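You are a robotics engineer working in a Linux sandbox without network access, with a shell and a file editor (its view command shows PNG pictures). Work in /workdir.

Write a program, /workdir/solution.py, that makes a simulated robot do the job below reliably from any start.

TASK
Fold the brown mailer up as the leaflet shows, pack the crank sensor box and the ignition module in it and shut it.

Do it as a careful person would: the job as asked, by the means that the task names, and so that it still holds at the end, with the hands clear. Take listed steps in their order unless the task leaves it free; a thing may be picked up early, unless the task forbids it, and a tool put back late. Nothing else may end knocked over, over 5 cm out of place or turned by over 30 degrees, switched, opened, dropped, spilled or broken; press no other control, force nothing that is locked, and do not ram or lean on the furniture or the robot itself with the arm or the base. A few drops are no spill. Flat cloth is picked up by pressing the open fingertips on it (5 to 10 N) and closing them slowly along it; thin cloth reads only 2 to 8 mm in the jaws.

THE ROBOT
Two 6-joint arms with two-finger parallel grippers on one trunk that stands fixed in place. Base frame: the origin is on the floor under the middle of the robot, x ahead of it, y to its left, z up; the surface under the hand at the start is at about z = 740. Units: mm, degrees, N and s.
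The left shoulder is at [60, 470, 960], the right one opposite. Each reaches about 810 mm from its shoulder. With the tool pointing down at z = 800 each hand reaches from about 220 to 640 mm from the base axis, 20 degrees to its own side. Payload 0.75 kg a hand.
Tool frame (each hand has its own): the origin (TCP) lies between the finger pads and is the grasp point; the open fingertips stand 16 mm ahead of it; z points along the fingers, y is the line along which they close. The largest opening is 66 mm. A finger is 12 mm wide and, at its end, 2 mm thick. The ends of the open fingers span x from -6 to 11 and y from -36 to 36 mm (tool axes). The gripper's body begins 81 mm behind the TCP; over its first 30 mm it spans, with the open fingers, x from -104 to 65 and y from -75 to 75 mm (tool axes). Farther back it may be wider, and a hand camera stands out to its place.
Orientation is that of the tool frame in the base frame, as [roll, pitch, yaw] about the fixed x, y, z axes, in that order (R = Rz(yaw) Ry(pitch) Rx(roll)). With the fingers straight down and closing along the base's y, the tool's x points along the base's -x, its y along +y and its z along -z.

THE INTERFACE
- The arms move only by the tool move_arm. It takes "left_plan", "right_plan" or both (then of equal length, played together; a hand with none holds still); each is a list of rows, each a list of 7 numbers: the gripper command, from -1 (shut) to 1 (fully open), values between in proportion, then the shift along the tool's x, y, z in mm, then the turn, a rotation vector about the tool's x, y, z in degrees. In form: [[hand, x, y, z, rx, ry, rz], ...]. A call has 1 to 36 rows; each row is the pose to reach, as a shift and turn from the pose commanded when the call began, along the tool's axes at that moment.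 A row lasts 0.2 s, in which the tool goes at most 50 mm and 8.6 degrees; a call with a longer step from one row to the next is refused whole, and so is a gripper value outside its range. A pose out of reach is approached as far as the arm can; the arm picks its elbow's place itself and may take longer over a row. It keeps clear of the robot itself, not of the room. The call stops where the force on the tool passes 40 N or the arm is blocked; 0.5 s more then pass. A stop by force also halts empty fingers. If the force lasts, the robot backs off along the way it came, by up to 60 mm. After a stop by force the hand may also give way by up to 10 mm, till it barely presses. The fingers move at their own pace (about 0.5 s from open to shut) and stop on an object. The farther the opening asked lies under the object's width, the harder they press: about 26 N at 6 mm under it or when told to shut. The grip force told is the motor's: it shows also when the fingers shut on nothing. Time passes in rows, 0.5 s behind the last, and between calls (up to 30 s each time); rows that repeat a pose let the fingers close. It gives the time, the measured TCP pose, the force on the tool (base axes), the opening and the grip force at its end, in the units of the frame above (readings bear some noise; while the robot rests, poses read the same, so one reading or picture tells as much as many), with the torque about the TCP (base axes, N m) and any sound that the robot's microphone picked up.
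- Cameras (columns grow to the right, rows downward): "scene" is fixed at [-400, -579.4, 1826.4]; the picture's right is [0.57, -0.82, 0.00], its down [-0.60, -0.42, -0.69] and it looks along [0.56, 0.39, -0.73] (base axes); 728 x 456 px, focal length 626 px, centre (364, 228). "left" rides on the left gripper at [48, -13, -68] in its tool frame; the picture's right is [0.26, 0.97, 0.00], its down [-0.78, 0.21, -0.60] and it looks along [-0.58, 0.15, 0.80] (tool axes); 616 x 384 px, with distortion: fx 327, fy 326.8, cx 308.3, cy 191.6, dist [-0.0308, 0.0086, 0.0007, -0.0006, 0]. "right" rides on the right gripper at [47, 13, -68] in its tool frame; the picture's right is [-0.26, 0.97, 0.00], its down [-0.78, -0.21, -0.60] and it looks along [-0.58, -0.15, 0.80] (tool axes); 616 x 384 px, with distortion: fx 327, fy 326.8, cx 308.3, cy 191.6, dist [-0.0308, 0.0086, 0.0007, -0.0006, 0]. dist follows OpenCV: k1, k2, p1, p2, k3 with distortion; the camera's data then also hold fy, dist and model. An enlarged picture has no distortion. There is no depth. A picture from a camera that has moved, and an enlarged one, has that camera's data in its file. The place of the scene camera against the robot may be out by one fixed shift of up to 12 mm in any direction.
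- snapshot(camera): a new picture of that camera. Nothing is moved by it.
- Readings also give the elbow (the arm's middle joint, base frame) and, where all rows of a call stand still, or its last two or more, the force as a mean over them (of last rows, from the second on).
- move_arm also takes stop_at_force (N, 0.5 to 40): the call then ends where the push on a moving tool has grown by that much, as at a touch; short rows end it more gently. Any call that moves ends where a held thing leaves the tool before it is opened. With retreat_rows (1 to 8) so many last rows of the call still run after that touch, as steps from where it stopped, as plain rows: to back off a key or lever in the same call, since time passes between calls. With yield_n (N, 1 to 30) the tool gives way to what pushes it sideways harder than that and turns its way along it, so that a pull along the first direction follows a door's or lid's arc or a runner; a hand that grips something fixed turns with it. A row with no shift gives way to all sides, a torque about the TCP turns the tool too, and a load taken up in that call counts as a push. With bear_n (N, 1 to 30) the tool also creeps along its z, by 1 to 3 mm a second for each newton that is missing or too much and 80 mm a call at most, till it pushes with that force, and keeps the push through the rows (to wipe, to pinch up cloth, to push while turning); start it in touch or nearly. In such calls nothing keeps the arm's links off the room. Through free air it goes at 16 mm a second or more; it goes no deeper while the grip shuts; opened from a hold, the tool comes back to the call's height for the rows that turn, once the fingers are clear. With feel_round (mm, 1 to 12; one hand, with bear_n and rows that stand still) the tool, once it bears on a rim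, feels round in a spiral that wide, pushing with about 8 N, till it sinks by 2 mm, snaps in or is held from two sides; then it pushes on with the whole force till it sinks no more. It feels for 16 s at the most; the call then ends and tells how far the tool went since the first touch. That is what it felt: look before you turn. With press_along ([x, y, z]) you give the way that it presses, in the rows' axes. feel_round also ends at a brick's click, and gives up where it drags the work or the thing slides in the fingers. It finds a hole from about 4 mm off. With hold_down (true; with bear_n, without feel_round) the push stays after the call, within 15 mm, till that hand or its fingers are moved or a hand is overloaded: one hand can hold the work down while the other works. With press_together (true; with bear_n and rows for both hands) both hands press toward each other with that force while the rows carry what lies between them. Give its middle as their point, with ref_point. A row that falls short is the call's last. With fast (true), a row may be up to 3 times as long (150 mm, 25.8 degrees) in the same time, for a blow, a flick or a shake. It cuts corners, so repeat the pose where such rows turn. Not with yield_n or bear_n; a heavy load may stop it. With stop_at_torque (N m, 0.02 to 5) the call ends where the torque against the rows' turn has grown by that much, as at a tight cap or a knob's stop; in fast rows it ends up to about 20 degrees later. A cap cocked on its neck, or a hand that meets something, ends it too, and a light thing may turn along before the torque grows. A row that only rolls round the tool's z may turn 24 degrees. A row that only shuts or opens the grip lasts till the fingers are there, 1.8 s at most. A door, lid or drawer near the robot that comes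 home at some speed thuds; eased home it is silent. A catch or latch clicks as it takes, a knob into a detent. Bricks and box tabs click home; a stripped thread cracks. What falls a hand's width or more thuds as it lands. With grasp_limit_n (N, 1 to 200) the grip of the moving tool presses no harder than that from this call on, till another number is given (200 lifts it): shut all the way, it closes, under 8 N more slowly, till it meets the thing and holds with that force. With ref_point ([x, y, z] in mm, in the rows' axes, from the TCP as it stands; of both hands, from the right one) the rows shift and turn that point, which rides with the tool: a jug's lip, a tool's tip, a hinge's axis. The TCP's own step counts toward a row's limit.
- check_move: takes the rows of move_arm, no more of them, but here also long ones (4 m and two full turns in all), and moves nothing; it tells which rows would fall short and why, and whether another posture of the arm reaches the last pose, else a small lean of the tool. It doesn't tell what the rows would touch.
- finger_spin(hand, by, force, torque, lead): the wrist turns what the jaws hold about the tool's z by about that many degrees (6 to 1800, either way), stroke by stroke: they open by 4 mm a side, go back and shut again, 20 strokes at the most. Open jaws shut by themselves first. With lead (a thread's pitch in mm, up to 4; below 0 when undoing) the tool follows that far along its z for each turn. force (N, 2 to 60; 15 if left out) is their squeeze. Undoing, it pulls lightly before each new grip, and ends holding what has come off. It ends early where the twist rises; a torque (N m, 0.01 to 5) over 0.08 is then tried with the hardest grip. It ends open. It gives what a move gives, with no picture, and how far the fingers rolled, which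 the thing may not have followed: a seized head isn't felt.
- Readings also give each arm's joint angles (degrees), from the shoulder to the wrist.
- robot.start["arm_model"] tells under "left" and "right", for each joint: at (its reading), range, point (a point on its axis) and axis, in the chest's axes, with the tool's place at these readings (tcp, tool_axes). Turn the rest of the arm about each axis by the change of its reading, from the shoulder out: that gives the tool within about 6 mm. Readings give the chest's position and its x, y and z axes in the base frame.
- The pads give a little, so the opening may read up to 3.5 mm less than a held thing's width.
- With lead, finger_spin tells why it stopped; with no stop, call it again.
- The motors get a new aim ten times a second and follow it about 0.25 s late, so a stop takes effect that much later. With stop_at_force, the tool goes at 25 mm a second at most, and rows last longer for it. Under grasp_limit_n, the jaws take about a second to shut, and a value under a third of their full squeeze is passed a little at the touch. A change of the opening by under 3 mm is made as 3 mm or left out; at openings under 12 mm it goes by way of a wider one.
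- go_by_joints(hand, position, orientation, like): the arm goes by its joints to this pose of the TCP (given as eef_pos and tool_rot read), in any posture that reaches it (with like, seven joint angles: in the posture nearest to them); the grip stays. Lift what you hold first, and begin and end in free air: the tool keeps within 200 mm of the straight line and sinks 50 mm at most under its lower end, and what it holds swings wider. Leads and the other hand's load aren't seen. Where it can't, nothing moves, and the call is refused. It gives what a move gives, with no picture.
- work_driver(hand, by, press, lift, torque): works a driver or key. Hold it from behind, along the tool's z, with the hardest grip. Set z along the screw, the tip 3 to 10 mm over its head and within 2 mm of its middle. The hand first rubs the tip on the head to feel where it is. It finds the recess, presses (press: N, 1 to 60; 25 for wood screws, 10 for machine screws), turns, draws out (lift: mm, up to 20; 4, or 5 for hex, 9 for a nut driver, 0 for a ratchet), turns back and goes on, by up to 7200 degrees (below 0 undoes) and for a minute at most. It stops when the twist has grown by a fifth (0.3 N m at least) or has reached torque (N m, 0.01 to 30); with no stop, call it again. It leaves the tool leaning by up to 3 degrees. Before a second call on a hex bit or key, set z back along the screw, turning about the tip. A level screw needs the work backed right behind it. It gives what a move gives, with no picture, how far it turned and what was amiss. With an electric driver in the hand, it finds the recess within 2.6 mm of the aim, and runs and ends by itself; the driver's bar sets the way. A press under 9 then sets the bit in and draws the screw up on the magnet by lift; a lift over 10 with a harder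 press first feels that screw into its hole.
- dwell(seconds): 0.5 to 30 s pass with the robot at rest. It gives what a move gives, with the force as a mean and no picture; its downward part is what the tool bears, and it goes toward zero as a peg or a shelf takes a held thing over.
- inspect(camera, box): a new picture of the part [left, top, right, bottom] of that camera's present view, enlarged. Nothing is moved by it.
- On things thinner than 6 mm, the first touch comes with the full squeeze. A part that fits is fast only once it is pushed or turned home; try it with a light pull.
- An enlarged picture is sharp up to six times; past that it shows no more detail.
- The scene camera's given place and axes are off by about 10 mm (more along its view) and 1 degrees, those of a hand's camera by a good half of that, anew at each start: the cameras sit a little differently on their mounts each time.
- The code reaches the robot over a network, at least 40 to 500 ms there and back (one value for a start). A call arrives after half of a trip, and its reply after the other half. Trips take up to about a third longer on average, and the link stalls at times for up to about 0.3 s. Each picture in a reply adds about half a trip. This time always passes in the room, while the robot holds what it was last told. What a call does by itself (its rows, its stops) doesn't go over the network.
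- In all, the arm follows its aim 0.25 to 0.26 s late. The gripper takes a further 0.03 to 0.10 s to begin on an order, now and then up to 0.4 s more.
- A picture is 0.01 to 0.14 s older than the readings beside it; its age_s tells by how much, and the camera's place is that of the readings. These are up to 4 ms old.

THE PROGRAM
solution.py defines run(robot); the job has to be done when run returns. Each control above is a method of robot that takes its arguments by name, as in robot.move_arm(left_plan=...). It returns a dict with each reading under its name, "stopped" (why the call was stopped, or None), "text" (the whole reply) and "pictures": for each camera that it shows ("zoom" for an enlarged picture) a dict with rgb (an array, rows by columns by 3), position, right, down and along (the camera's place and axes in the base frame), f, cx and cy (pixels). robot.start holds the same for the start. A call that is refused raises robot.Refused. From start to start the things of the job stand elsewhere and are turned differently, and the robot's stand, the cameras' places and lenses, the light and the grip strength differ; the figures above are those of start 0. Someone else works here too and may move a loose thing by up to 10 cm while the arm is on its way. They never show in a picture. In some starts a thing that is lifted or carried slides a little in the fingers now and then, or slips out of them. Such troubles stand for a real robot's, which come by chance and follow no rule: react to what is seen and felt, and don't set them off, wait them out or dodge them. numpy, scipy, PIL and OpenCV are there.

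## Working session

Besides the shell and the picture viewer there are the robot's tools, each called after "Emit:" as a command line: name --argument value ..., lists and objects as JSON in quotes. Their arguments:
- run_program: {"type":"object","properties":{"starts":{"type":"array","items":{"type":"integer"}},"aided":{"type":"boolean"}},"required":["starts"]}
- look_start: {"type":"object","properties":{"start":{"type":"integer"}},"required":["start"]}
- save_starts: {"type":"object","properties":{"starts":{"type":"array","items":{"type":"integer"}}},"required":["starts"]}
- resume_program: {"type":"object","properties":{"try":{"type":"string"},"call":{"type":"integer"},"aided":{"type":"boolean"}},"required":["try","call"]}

Start 0 reads:
time: 0.0
left_eef_pos: [352.3, -2.1, 968.7]
left_tool_rot: [179.0, -0.8, 179.5]
left_ft_force: [0.0, -0.5, -0.2]
left_ft_torque: [0.0, 0.0, 0.06]
left_gripper_width: 66.0
left_gripper_force: 0.0
left_joint angles: [58.2, 48.9, 0.0, 30.4, 0.2, 102.1, 57.7]
left_elbow: [200.1, 244.8, 1112.9]
right_eef_pos: [370.0, -331.9, 1030.8]
right_tool_rot: [-179.4, -1.0, -179.9]
right_ft_force: [0.0, -0.1, 0.1]
right_ft_torque: [0.03, 0.0, 0.01]
right_gripper_width: 66.0
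right_gripper_force: 0.0
right_joint angles: [24.1, -2.7, 0.0, 98.8, -0.1, 85.1, 23.9]
right_elbow: [100.9, -452.0, 1262.0]
chest position: [-0.1, 0.1, 959.9]
chest axes: [[1.0, 0.0, 0.0], [0.0, 1.0, 0.0], [0.0, 0.0, 1.0]]
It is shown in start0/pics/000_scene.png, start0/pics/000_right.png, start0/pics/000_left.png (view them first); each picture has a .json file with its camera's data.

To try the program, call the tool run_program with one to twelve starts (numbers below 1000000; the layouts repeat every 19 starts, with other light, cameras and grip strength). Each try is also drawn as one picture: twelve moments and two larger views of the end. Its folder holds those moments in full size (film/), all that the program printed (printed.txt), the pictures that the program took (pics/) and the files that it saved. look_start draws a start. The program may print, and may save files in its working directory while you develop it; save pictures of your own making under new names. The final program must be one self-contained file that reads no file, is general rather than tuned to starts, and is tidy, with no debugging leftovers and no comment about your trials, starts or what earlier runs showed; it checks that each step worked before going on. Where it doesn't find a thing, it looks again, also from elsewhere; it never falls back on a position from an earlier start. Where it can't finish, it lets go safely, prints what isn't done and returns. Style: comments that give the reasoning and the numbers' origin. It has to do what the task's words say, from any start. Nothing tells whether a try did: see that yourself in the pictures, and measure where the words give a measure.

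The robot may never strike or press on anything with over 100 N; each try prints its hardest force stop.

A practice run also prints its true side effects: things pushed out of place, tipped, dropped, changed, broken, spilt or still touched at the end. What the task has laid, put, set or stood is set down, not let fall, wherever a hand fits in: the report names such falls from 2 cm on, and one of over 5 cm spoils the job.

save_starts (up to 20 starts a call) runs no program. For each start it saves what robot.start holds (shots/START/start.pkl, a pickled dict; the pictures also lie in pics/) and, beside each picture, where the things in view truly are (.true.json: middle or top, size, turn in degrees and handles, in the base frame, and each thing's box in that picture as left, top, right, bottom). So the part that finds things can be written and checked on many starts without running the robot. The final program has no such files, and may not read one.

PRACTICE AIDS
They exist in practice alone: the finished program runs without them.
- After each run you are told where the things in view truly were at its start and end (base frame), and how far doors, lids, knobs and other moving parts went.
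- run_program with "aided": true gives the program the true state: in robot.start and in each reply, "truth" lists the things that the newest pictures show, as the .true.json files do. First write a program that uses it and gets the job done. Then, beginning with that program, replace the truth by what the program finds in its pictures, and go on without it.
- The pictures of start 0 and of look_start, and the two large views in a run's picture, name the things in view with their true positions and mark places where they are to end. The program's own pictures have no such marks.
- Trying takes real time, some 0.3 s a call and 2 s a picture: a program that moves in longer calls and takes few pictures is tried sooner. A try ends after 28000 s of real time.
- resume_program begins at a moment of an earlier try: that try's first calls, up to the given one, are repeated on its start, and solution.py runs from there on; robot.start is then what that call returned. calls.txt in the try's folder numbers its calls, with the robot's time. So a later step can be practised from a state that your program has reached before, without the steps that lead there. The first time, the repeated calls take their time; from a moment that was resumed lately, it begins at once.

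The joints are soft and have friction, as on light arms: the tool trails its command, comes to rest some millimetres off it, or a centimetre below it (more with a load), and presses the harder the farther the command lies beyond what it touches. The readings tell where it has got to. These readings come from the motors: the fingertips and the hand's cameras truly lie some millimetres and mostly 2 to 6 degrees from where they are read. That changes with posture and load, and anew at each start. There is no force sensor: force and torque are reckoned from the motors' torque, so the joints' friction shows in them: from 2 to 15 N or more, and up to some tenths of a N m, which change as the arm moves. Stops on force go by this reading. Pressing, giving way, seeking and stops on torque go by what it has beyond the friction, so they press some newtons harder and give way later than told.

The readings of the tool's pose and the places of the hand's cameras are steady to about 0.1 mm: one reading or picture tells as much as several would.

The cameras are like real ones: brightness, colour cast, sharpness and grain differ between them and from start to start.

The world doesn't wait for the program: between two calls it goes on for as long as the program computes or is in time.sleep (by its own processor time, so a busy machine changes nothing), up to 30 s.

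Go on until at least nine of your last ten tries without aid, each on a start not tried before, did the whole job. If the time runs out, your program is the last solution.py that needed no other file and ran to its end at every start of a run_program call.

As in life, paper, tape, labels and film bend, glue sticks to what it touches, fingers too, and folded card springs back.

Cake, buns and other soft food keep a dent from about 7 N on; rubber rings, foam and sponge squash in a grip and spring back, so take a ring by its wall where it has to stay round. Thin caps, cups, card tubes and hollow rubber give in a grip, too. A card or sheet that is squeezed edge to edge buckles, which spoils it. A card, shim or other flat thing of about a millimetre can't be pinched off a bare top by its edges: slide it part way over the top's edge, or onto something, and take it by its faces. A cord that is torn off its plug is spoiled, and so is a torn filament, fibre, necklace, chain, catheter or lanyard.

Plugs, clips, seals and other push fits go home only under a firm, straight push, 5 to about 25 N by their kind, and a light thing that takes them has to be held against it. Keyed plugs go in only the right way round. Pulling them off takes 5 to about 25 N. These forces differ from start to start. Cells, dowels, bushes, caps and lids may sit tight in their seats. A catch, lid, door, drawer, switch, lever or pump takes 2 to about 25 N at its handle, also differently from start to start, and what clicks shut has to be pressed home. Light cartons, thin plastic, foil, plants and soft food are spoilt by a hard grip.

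```bash
cd /workdir; ls -laR . | head -50; cat start0/pics/*.json; nproc; free -g; python3 -V
```

```text
.:
total 16
drwxr-xr-x  4 agent agent 4096 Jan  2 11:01 .
drwxr-xr-x 22 root  root  4096 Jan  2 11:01 ..
drwxr-xr-x  2 agent agent 4096 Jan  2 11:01 pics
drwxr-xr-x  3 agent agent 4096 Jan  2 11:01 start0

./pics:
total 8
drwxr-xr-x 2 agent agent 4096 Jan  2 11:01 .
drwxr-xr-x 4 agent agent 4096 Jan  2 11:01 ..

./start0:
total 12
drwxr-xr-x 3 agent agent 4096 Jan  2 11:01 .
drwxr-xr-x 4 agent agent 4096 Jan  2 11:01 ..
drwxr-xr-x 2 agent agent 4096 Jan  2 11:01 pics

./start0/pics:
total 1096
drwxr-xr-x 2 agent agent   4096 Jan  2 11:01 .
drwxr-xr-x 3 agent agent   4096 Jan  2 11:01 ..
-rw-r--r-- 1 agent agent    274 Jan  1  1970 000_left.json
-rw-r--r-- 1 agent agent 338444 Jan  1  1970 000_left.png
-rw-r--r-- 1 agent agent    276 Jan  1  1970 000_right.json
-rw-r--r-- 1 agent agent 279844 Jan  1  1970 000_right.png
-rw-r--r-- 1 agent agent    196 Jan  1  1970 000_scene.json
-rw-r--r-- 1 agent agent 476804 Jan  1  1970 000_scene.png
{"position": [306.0, -15.1, 1037.5], "right": [-0.2469, 0.9688, 0.0199], "down": [0.7864, 0.1883, 0.5885], "along": [0.5663, 0.1609, -0.8083], "f": 327.0, "cx": 308.3, "cy": 191.6, "fy": 326.8, "dist": [-0.0308, 0.0086, 0.0007, -0.0006, 0], "model": "radial", "age_s": 0.05}{"position": [322.9, -319.0, 1098.3], "right": [0.2543, 0.967, -0.0157], "down": [0.7871, -0.1974, 0.5843], "along": [0.562, -0.1609, -0.8113], "f": 327.0, "cx": 308.3, "cy": 191.6, "fy": 326.8, "dist": [-0.0308, 0.0086, 0.0007, -0.0006, 0], "model": "radial", "age_s": 0.043}{"position": [-400.0, -579.4, 1826.4], "right": [0.5721, -0.8202, 0.0], "down": [-0.5974, -0.4167, -0.6852], "along": [0.562, 0.392, -0.7284], "f": 626.4, "cx": 364.0, "cy": 228.0, "age_s": 0.036}2
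               total        used        free      shared  buff/cache   available
Mem:               3           0           3           0           0           3
Swap:              0           0           0
Python 3.13.15
```

View /workdir/start0/pics/000_scene.png

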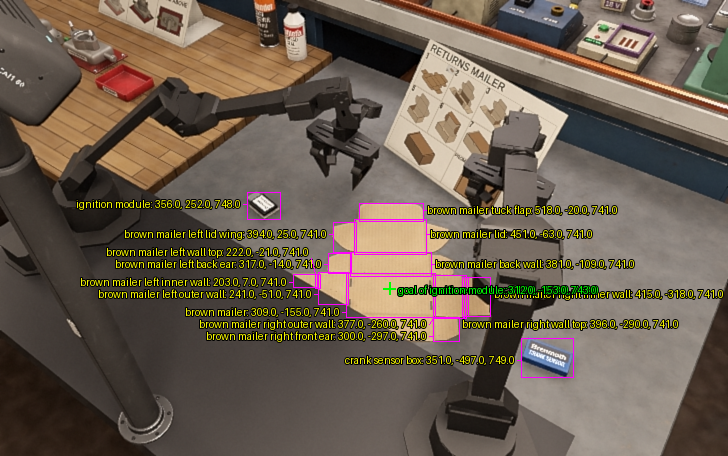

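View /workdir/start0/pics/000_right.png

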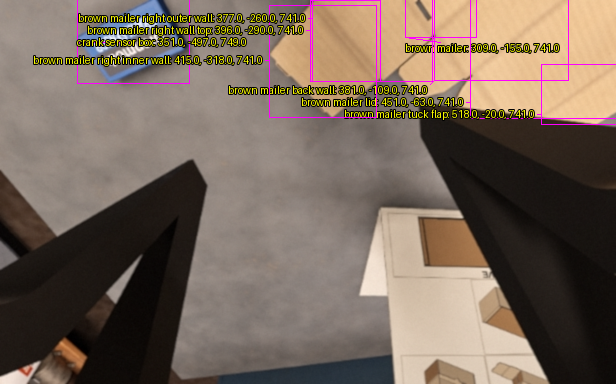

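View /workdir/start0/pics/000_left.png

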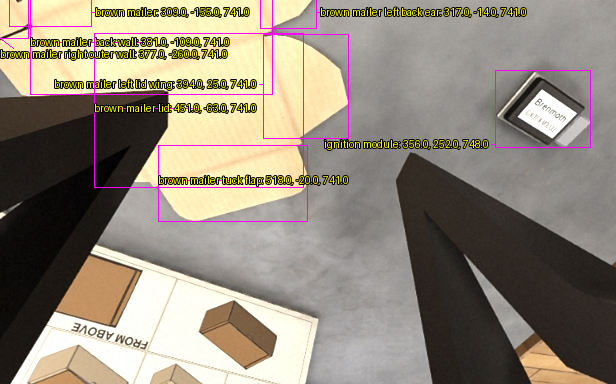

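Emit:
save_starts --starts '[0,1,2,3,4,5,6,7,8,9,10,11,12,13,14,15,16,17,18]'

```text
shots/0: start.pkl, pics/000_scene.true.json, pics/000_right.true.json, pics/000_left.true.json
shots/1: start.pkl, pics/000_scene.true.json, pics/000_right.true.json, pics/000_left.true.json
shots/2: start.pkl, pics/000_scene.true.json, pics/000_right.true.json, pics/000_left.true.json
shots/3: start.pkl, pics/000_scene.true.json, pics/000_right.true.json, pics/000_left.true.json
shots/4: start.pkl, pics/000_scene.true.json, pics/000_right.true.json, pics/000_left.true.json
shots/5: start.pkl, pics/000_scene.true.json, pics/000_right.true.json, pics/000_left.true.json
shots/6: start.pkl, pics/000_scene.true.json, pics/000_right.true.json, pics/000_left.true.json
shots/7: start.pkl, pics/000_scene.true.json, pics/000_right.true.json, pics/000_left.true.json
shots/8: start.pkl, pics/000_scene.true.json, pics/000_right.true.json, pics/000_left.true.json
shots/9: start.pkl, pics/000_scene.true.json, pics/000_right.true.json, pics/000_left.true.json
shots/10: start.pkl, pics/000_scene.true.json, pics/000_right.true.json, pics/000_left.true.json
shots/11: start.pkl, pics/000_scene.true.json, pics/000_right.true.json, pics/000_left.true.json
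shots/12: start.pkl, pics/000_scene.true.json, pics/000_right.true.json, pics/000_left.true.json
shots/13: start.pkl, pics/000_scene.true.json, pics/000_right.true.json, pics/000_left.true.json
shots/14: start.pkl, pics/000_scene.true.json, pics/000_right.true.json, pics/000_left.true.json
shots/15: start.pkl, pics/000_scene.true.json, pics/000_right.true.json, pics/000_left.true.json
shots/16: start.pkl, pics/000_scene.true.json, pics/000_right.true.json, pics/000_left.true.json
shots/17: start.pkl, pics/000_scene.true.json, pics/000_right.true.json, pics/000_left.true.json
shots/18: start.pkl, pics/000_scene.true.json, pics/000_right.true.json, pics/000_left.true.json
```

```bash
cd /workdir; ls -R shots/0; cat shots/0/pics/000_scene.true.json; python3 -c "
import pickle,pprint
s=pickle.load(open('shots/0/start.pkl','rb'))
for k,v in s.items():
    if k=='pictures':
        for c,p in v.items(): print(c,{a:(b if a!='rgb' else b.shape) for a,b in p.items()})
    else:
        print(k); pprint.pprint(v)
"; pip list 2>/dev/null
```

```text
shots/0:
pics
start.pkl

shots/0/pics:
000_left.json
000_left.png
000_left.true.json
000_right.json
000_right.png
000_right.true.json
000_scene.json
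000_scene.png
000_scene.true.json
{"time_s": 0.0, "things": [{"name": "brown mailer", "centre": [309.0, -155.0, 741.0], "size": [186.0, 108.0, 3.0], "yaw": -57.0, "tilt": 0, "foot_top_z": [740.0, 743.0], "box": [346, 273, 435, 317]}, {"name": "crank sensor box", "centre": [351.0, -497.0, 749.0], "size": [90.0, 48.0, 18.0], "yaw": -80.0, "tilt": 0, "foot_top_z": [740.0, 758.0], "box": [521, 338, 573, 377]}, {"name": "brown mailer inside", "top": [312.0, -153.0, 743.0], "size": [142.0, 81.0], "yaw": -57.0}, {"name": "ignition module", "centre": [356.0, 252.0, 748.0], "size": [80.0, 48.0, 17.0], "yaw": 79.0, "tilt": 0, "foot_top_z": [740.0, 757.0], "box": [247, 192, 280, 219]}, {"name": "brown mailer left back ear", "centre": [317.0, -14.0, 741.0], "handles": [[304.0, -1.0, 741.0]], "moves": "turns", "axis": [0.84, 0.54, 0.0], "pivot": [332.0, -33.0, 741.0], "now": 0.0, "shut_open": [90.0, 0.0], "box": [328, 253, 351, 273]}, {"name": "brown mailer left lid wing", "centre": [394.0, 25.0, 741.0], "handles": [[390.0, 50.0, 741.0]], "moves": "turns", "axis": [0.84, 0.54, 0.0], "pivot": [405.0, 5.0, 741.0], "now": 0.0, "shut_open": [90.0, 0.0], "box": [333, 222, 356, 252]}, {"name": "brown mailer back wall", "centre": [381.0, -109.0, 741.0], "moves": "turns", "axis": [0.54, -0.84, 0.0], "pivot": [354.0, -126.0, 741.0], "now": -0.0, "shut_open": [90.0, 0.0], "box": [350, 252, 431, 276]}, {"name": "brown mailer lid", "centre": [451.0, -63.0, 741.0], "moves": "turns", "axis": [0.54, -0.84, 0.0], "pivot": [407.0, -92.0, 741.0], "now": -0.0, "shut_open": [90.0, 0.0], "box": [354, 219, 426, 254]}, {"name": "brown mailer left outer wall", "centre": [241.0, -51.0, 741.0], "moves": "turns", "axis": [0.84, 0.54, 0.0], "pivot": [258.0, -77.0, 741.0], "now": -0.0, "shut_open": [90.0, 0.0],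 "box": [318, 272, 348, 304]}, {"name": "brown mailer left wall top", "centre": [222.0, -21.0, 741.0], "moves": "turns", "axis": [0.84, 0.54, 0.0], "pivot": [224.0, -24.0, 741.0], "now": 0.0, "shut_open": [90.0, 0.0], "box": [315, 274, 320, 288]}, {"name": "brown mailer left inner wall", "centre": [203.0, 7.0, 741.0], "handles": [[191.0, 27.0, 741.0]], "moves": "turns", "axis": [0.84, 0.54, 0.0], "pivot": [220.0, -19.0, 741.0], "now": 0.0, "shut_open": [90.0, 0.0], "box": [293, 274, 317, 287]}, {"name": "brown mailer tuck flap", "centre": [518.0, -20.0, 741.0], "handles": [[535.0, -9.0, 741.0]], "moves": "turns", "axis": [0.54, -0.84, 0.0], "pivot": [495.0, -35.0, 741.0], "now": -0.0, "shut_open": [90.0, 0.0], "box": [359, 203, 423, 221]}, {"name": "brown mailer right inner wall", "centre": [415.0, -318.0, 741.0], "handles": [[427.0, -338.0, 741.0]], "moves": "turns", "axis": [-0.84, -0.54, 0.0], "pivot": [398.0, -292.0, 741.0], "now": 0.0, "shut_open": [90.0, 0.0], "box": [464, 277, 490, 316]}, {"name": "brown mailer right wall top", "centre": [396.0, -290.0, 741.0], "moves": "turns", "axis": [-0.84, -0.54, 0.0], "pivot": [394.0, -287.0, 741.0], "now": 0.0, "shut_open": [90.0, 0.0], "box": [462, 277, 468, 316]}, {"name": "brown mailer right outer wall", "centre": [377.0, -260.0, 741.0], "moves": "turns", "axis": [-0.84, -0.54, 0.0], "pivot": [360.0, -234.0, 741.0], "now": -0.0, "shut_open": [90.0, 0.0], "box": [433, 275, 466, 318]}, {"name": "brown mailer right front ear", "centre": [300.0, -297.0, 741.0], "handles": [[313.0, -310.0, 741.0]], "moves": "turns", "axis": [-0.84, -0.54, 0.0], "pivot": [285.0, -278.0, 741.0], "now": -0.0, "shut_open": [90.0, 0.0], "box": [433, 317, 459, 341]}]}stopped
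None
text
('time: 0.0\n'
 'left_eef_pos: [352.3, -2.1, 968.7]\n'
 'left_tool_rot: [179.0, -0.8, 179.5]\n'
 'left_ft_force: [0.0, -0.5, -0.2]\n'
 'left_ft_torque: [0.0, 0.0, 0.06]\n'
 'left_gripper_width: 66.0\n'
 'left_gripper_force: 0.0\n'
 'left_joint angles: [58.2, 48.9, 0.0, 30.4, 0.2, 102.1, 57.7]\n'
 'left_elbow: [200.1, 244.8, 1112.9]\n'
 'right_eef_pos: [370.0, -331.9, 1030.8]\n'
 'right_tool_rot: [-179.4, -1.0, -179.9]\n'
 'right_ft_force: [0.0, -0.1, 0.1]\n'
 'right_ft_torque: [0.03, 0.0, 0.01]\n'
 'right_gripper_width: 66.0\n'
 'right_gripper_force: 0.0\n'
 'right_joint angles: [24.1, -2.7, 0.0, 98.8, -0.1, 85.1, 23.9]\n'
 'right_elbow: [100.9, -452.0, 1262.0]\n'
 'chest position: [-0.1, 0.1, 959.9]\n'
 'chest axes: [[1.0, 0.0, 0.0], [0.0, 1.0, 0.0], [0.0, 0.0, 1.0]]')
time
0.0
left_eef_pos
[352.3, -2.1, 968.7]
left_tool_rot
[179.0, -0.8, 179.5]
left_ft_force
[0.0, -0.5, -0.2]
left_ft_torque
[0.0, 0.0, 0.06]
left_gripper_width
66.0
left_gripper_force
0.0
left_joint angles
[58.2, 48.9, 0.0, 30.4, 0.2, 102.1, 57.7]
left_elbow
[200.1, 244.8, 1112.9]
right_eef_pos
[370.0, -331.9, 1030.8]
right_tool_rot
[-179.4, -1.0, -179.9]
right_ft_force
[0.0, -0.1, 0.1]
right_ft_torque
[0.03, 0.0, 0.01]
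right_gripper_width
66.0
right_gripper_force
0.0
right_joint angles
[24.1, -2.7, 0.0, 98.8, -0.1, 85.1, 23.9]
right_elbow
[100.9, -452.0, 1262.0]
chest position
[-0.1, 0.1, 959.9]
chest axes
[[1.0, 0.0, 0.0], [0.0, 1.0, 0.0], [0.0, 0.0, 1.0]]
scene {'position': array([-400. , -579.4, 1826.4]), 'right': array([ 0.5721, -0.8202,  0.    ]), 'down': array([-0.5974, -0.4167, -0.6852]), 'along': array([ 0.562 ,  0.392 , -0.7284]), 'f': 626.4, 'cx': 364.0, 'cy': 228.0, 'age_s': 0.036, 'rgb': (456, 728, 3)}
right {'position': array([ 322.9, -319. , 1098.3]), 'right': array([ 0.2543,  0.967 , -0.0157]), 'down': array([ 0.7871, -0.1974,  0.5843]), 'along': array([ 0.562 , -0.1609, -0.8113]), 'f': 327.0, 'cx': 308.3, 'cy': 191.6, 'fy': 326.8, 'dist': array([-0.0308,  0.0086,  0.0007, -0.0006,  0.    ]), 'model': 'radial', 'age_s': 0.043, 'rgb': (384, 616, 3)}
left {'position': array([ 306. ,  -15.1, 1037.5]), 'right': array([-0.2469,  0.9688,  0.0199]), 'down': array([0.7864, 0.1883, 0.5885]), 'along': array([ 0.5663,  0.1609, -0.8083]), 'f': 327.0, 'cx': 308.3, 'cy': 191.6, 'fy': 326.8, 'dist': array([-0.0308,  0.0086,  0.0007, -0.0006,  0.    ]), 'model': 'radial', 'age_s': 0.05, 'rgb': (384, 616, 3)}
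arm_model
{'left': {'at': [58.18, 48.85, 0.0, 30.37, 0.17, 102.09, 57.71],
          'axis': [[0.0, 0.0, -1.0],
                   [0.8497, 0.5272, 0.0],
                   [0.0, 0.0, 0.0],
                   [0.8497, 0.5272, 0.0],
                   [-0.5179, 0.8348, -0.1869],
                   [0.85, 0.5267, -0.003],
                   [0.0146, -0.018, 0.9997]],
          'point': [[60.0, 470.0, -48.1],
                    [60.0, 470.0, 0.0],
                    [60.0, 470.0, 0.0],
                    [199.8, 244.7, 152.5],
                    [303.3, 77.8, 189.9],
                    [355.1, -5.7, 208.6],
                    [353.6, -3.8, 103.9]],
          'range': [[-175.0, 175.0],
                    [-104.0, 70.0],
                    [0.0, 0.0],
                    [2.0, 178.0],
                    [-175.0, 175.0],
                    [-105.0, 126.0],
                    [-175.0, 175.0]],
          'slides': [False, False, False, False, False, False, False],
          'tcp': [352.3, -2.1, 8.9],
          'tool_axes': [[-0.9999, 0.0079, 0.014],
                        [0.0082, 0.9998, 0.0178],
                        [-0.0138, 0.0179, -0.9997]]},
 'right': {'at': [24.05, -2.71, 0.0, 98.84, -0.09, 85.08, 23.86],
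           'axis': [[0.0, 0.0, 1.0],
                    [-0.4076, 0.9132, 0.0],
                    [0.0, 0.0, 0.0],
                    [-0.4076, 0.9132, 0.0],
                    [0.908, 0.4052, -0.1066],
                    [-0.4077, 0.9131, -0.0016],
                    [-0.0186, -0.01, -0.9998]],
           'point': [[60.0, -470.0, -48.0],
                     [60.0, -470.0, 0.0],
                     [60.0, -470.0, 0.0],
                     [101.3, -451.5, 302.5],
                     [282.9, -370.5, 281.2],
                     [373.7, -330.0, 270.5],
                     [371.8, -331.0, 165.8]],
           'range': [[-175.0, 175.0],
                     [-104.0, 70.0],
                     [0.0, 0.0],
                     [2.0, 178.0],
                     [-175.0, 175.0],
                     [-105.0, 126.0],
                     [-175.0, 175.0]],
           'slides': [False, False, False, False, False, False, False],
           'tcp': [370.1, -332.0, 70.8],
           'tool_axes': [[-0.9998, -0.0026, 0.0178],
                         [-0.0028, 0.9999, -0.01],
                         [-0.0178, -0.01, -0.9998]]}}
```

```bash
cd /workdir; python3 -c "
import json,numpy as np
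from PIL import Image
for i in range(19):
    T={}
    for c in ['scene','left','right']:
        for t in json.load(open(f'shots/{i}/pics/000_{c}.true.json'))['things']: T[t['name']]=t
    print(i,[ (n,t.get('centre',t.get('top')),t['size'],t['yaw']) for n,t in T.items() if 'size' in t])
ims=[Image.open(f'shots/{i}/pics/000_scene.png') for i in range(19)]
for k in range(0,19,6):
    W=Image.new('RGB',(728*2,456*3))
    for j,im in enumerate(ims[k:k+6]): W.paste(im,(728*(j%2),456*(j//2)))
    W.save(f'/tmp/m{k}.png')
"; python3 -c "import scipy,cv2,numpy;print(scipy.__version__,cv2.__version__,numpy.__version__)"; python3 -c "import matplotlib"; python3 -c "import mujoco"
```

```text
0 [('brown mailer', [309.0, -155.0, 741.0], [186.0, 108.0, 3.0], -57.0), ('crank sensor box', [351.0, -497.0, 749.0], [90.0, 48.0, 18.0], -80.0), ('brown mailer inside', [312.0, -153.0, 743.0], [142.0, 81.0], -57.0), ('ignition module', [356.0, 252.0, 748.0], [80.0, 48.0, 17.0], 79.0)]
1 [('brown mailer', [354.0, -11.0, 741.0], [186.0, 108.0, 3.0], -97.0), ('crank sensor box', [348.0, -336.0, 749.0], [90.0, 48.0, 18.0], 139.0), ('brown mailer inside', [358.0, -11.0, 743.0], [142.0, 81.0], -97.0), ('ignition module', [453.0, 235.0, 750.0], [80.0, 48.0, 17.0], -117.0)]
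2 [('brown mailer', [271.0, -79.0, 741.0], [186.0, 108.0, 3.0], -88.0), ('crank sensor box', [283.0, -494.0, 749.0], [90.0, 48.0, 18.0], -94.0), ('brown mailer inside', [275.0, -79.0, 743.0], [142.0, 81.0], -88.0), ('ignition module', [341.0, 280.0, 748.0], [80.0, 48.0, 17.0], 78.0)]
3 [('brown mailer', [356.0, 113.0, 741.0], [186.0, 108.0, 3.0], -88.0), ('crank sensor box', [495.0, -188.0, 749.0], [90.0, 48.0, 18.0], -142.0), ('brown mailer inside', [360.0, 113.0, 743.0], [142.0, 81.0], -88.0), ('ignition module', [381.0, 425.0, 748.0], [80.0, 48.0, 17.0], -135.0)]
4 [('brown mailer', [314.0, 37.0, 741.0], [186.0, 108.0, 3.0], -104.0), ('crank sensor box', [549.0, -250.0, 749.0], [90.0, 48.0, 18.0], 88.0), ('brown mailer inside', [318.0, 36.0, 743.0], [142.0, 81.0], -104.0), ('ignition module', [293.0, 405.0, 748.0], [80.0, 48.0, 17.0], -1.0)]
5 [('brown mailer', [270.0, 52.0, 741.0], [186.0, 108.0, 3.0], -87.0), ('crank sensor box', [347.0, -348.0, 749.0], [90.0, 48.0, 18.0], 85.0), ('ignition module', [398.0, 285.0, 748.0], [80.0, 48.0, 17.0], -151.0)]
6 [('brown mailer', [293.0, 96.0, 741.0], [186.0, 108.0, 3.0], -64.0), ('crank sensor box', [520.0, -202.0, 749.0], [90.0, 48.0, 18.0], -31.0), ('brown mailer inside', [297.0, 98.0, 743.0], [142.0, 81.0], -64.0), ('ignition module', [289.0, 438.0, 748.0], [80.0, 48.0, 17.0], -126.0)]
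7 [('brown mailer', [355.0, -34.0, 741.0], [186.0, 108.0, 3.0], -81.0), ('crank sensor box', [332.0, -392.0, 749.0], [90.0, 48.0, 18.0], -169.0), ('brown mailer inside', [359.0, -33.0, 743.0], [142.0, 81.0], -81.0), ('ignition module', [374.0, 292.0, 748.0], [80.0, 48.0, 17.0], -9.0)]
8 [('brown mailer', [344.0, 110.0, 741.0], [186.0, 108.0, 3.0], -126.0), ('crank sensor box', [400.0, -240.0, 749.0], [90.0, 48.0, 18.0], 130.0), ('brown mailer inside', [347.0, 108.0, 743.0], [142.0, 81.0], -126.0), ('ignition module', [366.0, 478.0, 748.0], [80.0, 48.0, 17.0], -14.0)]
9 [('brown mailer', [369.0, -103.0, 741.0], [186.0, 108.0, 3.0], -95.0), ('crank sensor box', [471.0, -358.0, 749.0], [90.0, 48.0, 18.0], -122.0), ('brown mailer inside', [373.0, -103.0, 743.0], [142.0, 81.0], -95.0), ('ignition module', [452.0, 157.0, 748.0], [80.0, 48.0, 17.0], 115.0)]
10 [('brown mailer', [316.0, 13.0, 741.0], [186.0, 108.0, 3.0], -122.0), ('crank sensor box', [344.0, -372.0, 749.0], [90.0, 48.0, 18.0], -7.0), ('brown mailer inside', [320.0, 11.0, 743.0], [142.0, 81.0], -122.0), ('ignition module', [440.0, 343.0, 748.0], [80.0, 48.0, 17.0], -143.0)]
11 [('brown mailer', [349.0, 74.0, 741.0], [186.0, 108.0, 3.0], -115.0), ('crank sensor box', [452.0, -296.0, 749.0], [90.0, 48.0, 18.0], 178.0), ('brown mailer inside', [352.0, 72.0, 743.0], [142.0, 81.0], -115.0), ('ignition module', [326.0, 415.0, 748.0], [80.0, 48.0, 17.0], -97.0)]
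12 [('brown mailer', [349.0, -58.0, 741.0], [186.0, 108.0, 3.0], -87.0), ('crank sensor box', [336.0, -364.0, 749.0], [90.0, 48.0, 18.0], 153.0), ('brown mailer inside', [353.0, -57.0, 743.0], [142.0, 81.0], -87.0), ('ignition module', [399.0, 300.0, 748.0], [80.0, 48.0, 17.0], -128.0)]
13 [('brown mailer', [341.0, -84.0, 741.0], [186.0, 108.0, 3.0], -99.0), ('crank sensor box', [390.0, -412.0, 749.0], [90.0, 48.0, 18.0], -66.0), ('brown mailer inside', [344.0, -85.0, 743.0], [142.0, 81.0], -99.0), ('ignition module', [284.0, 171.0, 748.0], [80.0, 48.0, 17.0], -10.0)]
14 [('brown mailer', [323.0, 3.0, 741.0], [186.0, 108.0, 3.0], -73.0), ('crank sensor box', [421.0, -244.0, 749.0], [90.0, 48.0, 18.0], 17.0), ('brown mailer inside', [327.0, 4.0, 743.0], [142.0, 81.0], -73.0), ('ignition module', [332.0, 370.0, 748.0], [80.0, 48.0, 17.0], -179.0)]
15 [('brown mailer', [306.0, -51.0, 741.0], [186.0, 108.0, 3.0], -96.0), ('crank sensor box', [462.0, -374.0, 749.0], [90.0, 48.0, 18.0], -118.0), ('brown mailer inside', [310.0, -51.0, 743.0], [142.0, 81.0], -96.0), ('ignition module', [339.0, 277.0, 748.0], [80.0, 48.0, 17.0], -137.0)]
16 [('brown mailer', [323.0, -103.0, 741.0], [186.0, 108.0, 3.0], -64.0), ('crank sensor box', [415.0, -456.0, 749.0], [90.0, 48.0, 18.0], 39.0), ('brown mailer inside', [327.0, -101.0, 743.0], [142.0, 81.0], -64.0), ('ignition module', [367.0, 175.0, 748.0], [80.0, 48.0, 17.0], -56.0)]
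17 [('brown mailer', [358.0, 65.0, 741.0], [186.0, 108.0, 3.0], -62.0), ('crank sensor box', [338.0, -290.0, 749.0], [90.0, 48.0, 18.0], 120.0), ('brown mailer inside', [361.0, 67.0, 743.0], [142.0, 81.0], -62.0), ('ignition module', [547.0, 296.0, 748.0], [80.0, 48.0, 17.0], 16.0)]
18 [('brown mailer', [321.0, 61.0, 741.0], [186.0, 108.0, 3.0], -107.0), ('crank sensor box', [370.0, -220.0, 749.0], [90.0, 48.0, 18.0], 45.0), ('brown mailer inside', [324.0, 60.0, 743.0], [142.0, 81.0], -107.0), ('ignition module', [284.0, 323.0, 748.0], [80.0, 48.0, 17.0], 41.0)]
1.16.1 4.12.0 2.3.5Traceback (most recent call last):
  File "<string>", line 1, in <module>
    import matplotlib
ModuleNotFoundError: No module named 'matplotlib'
```

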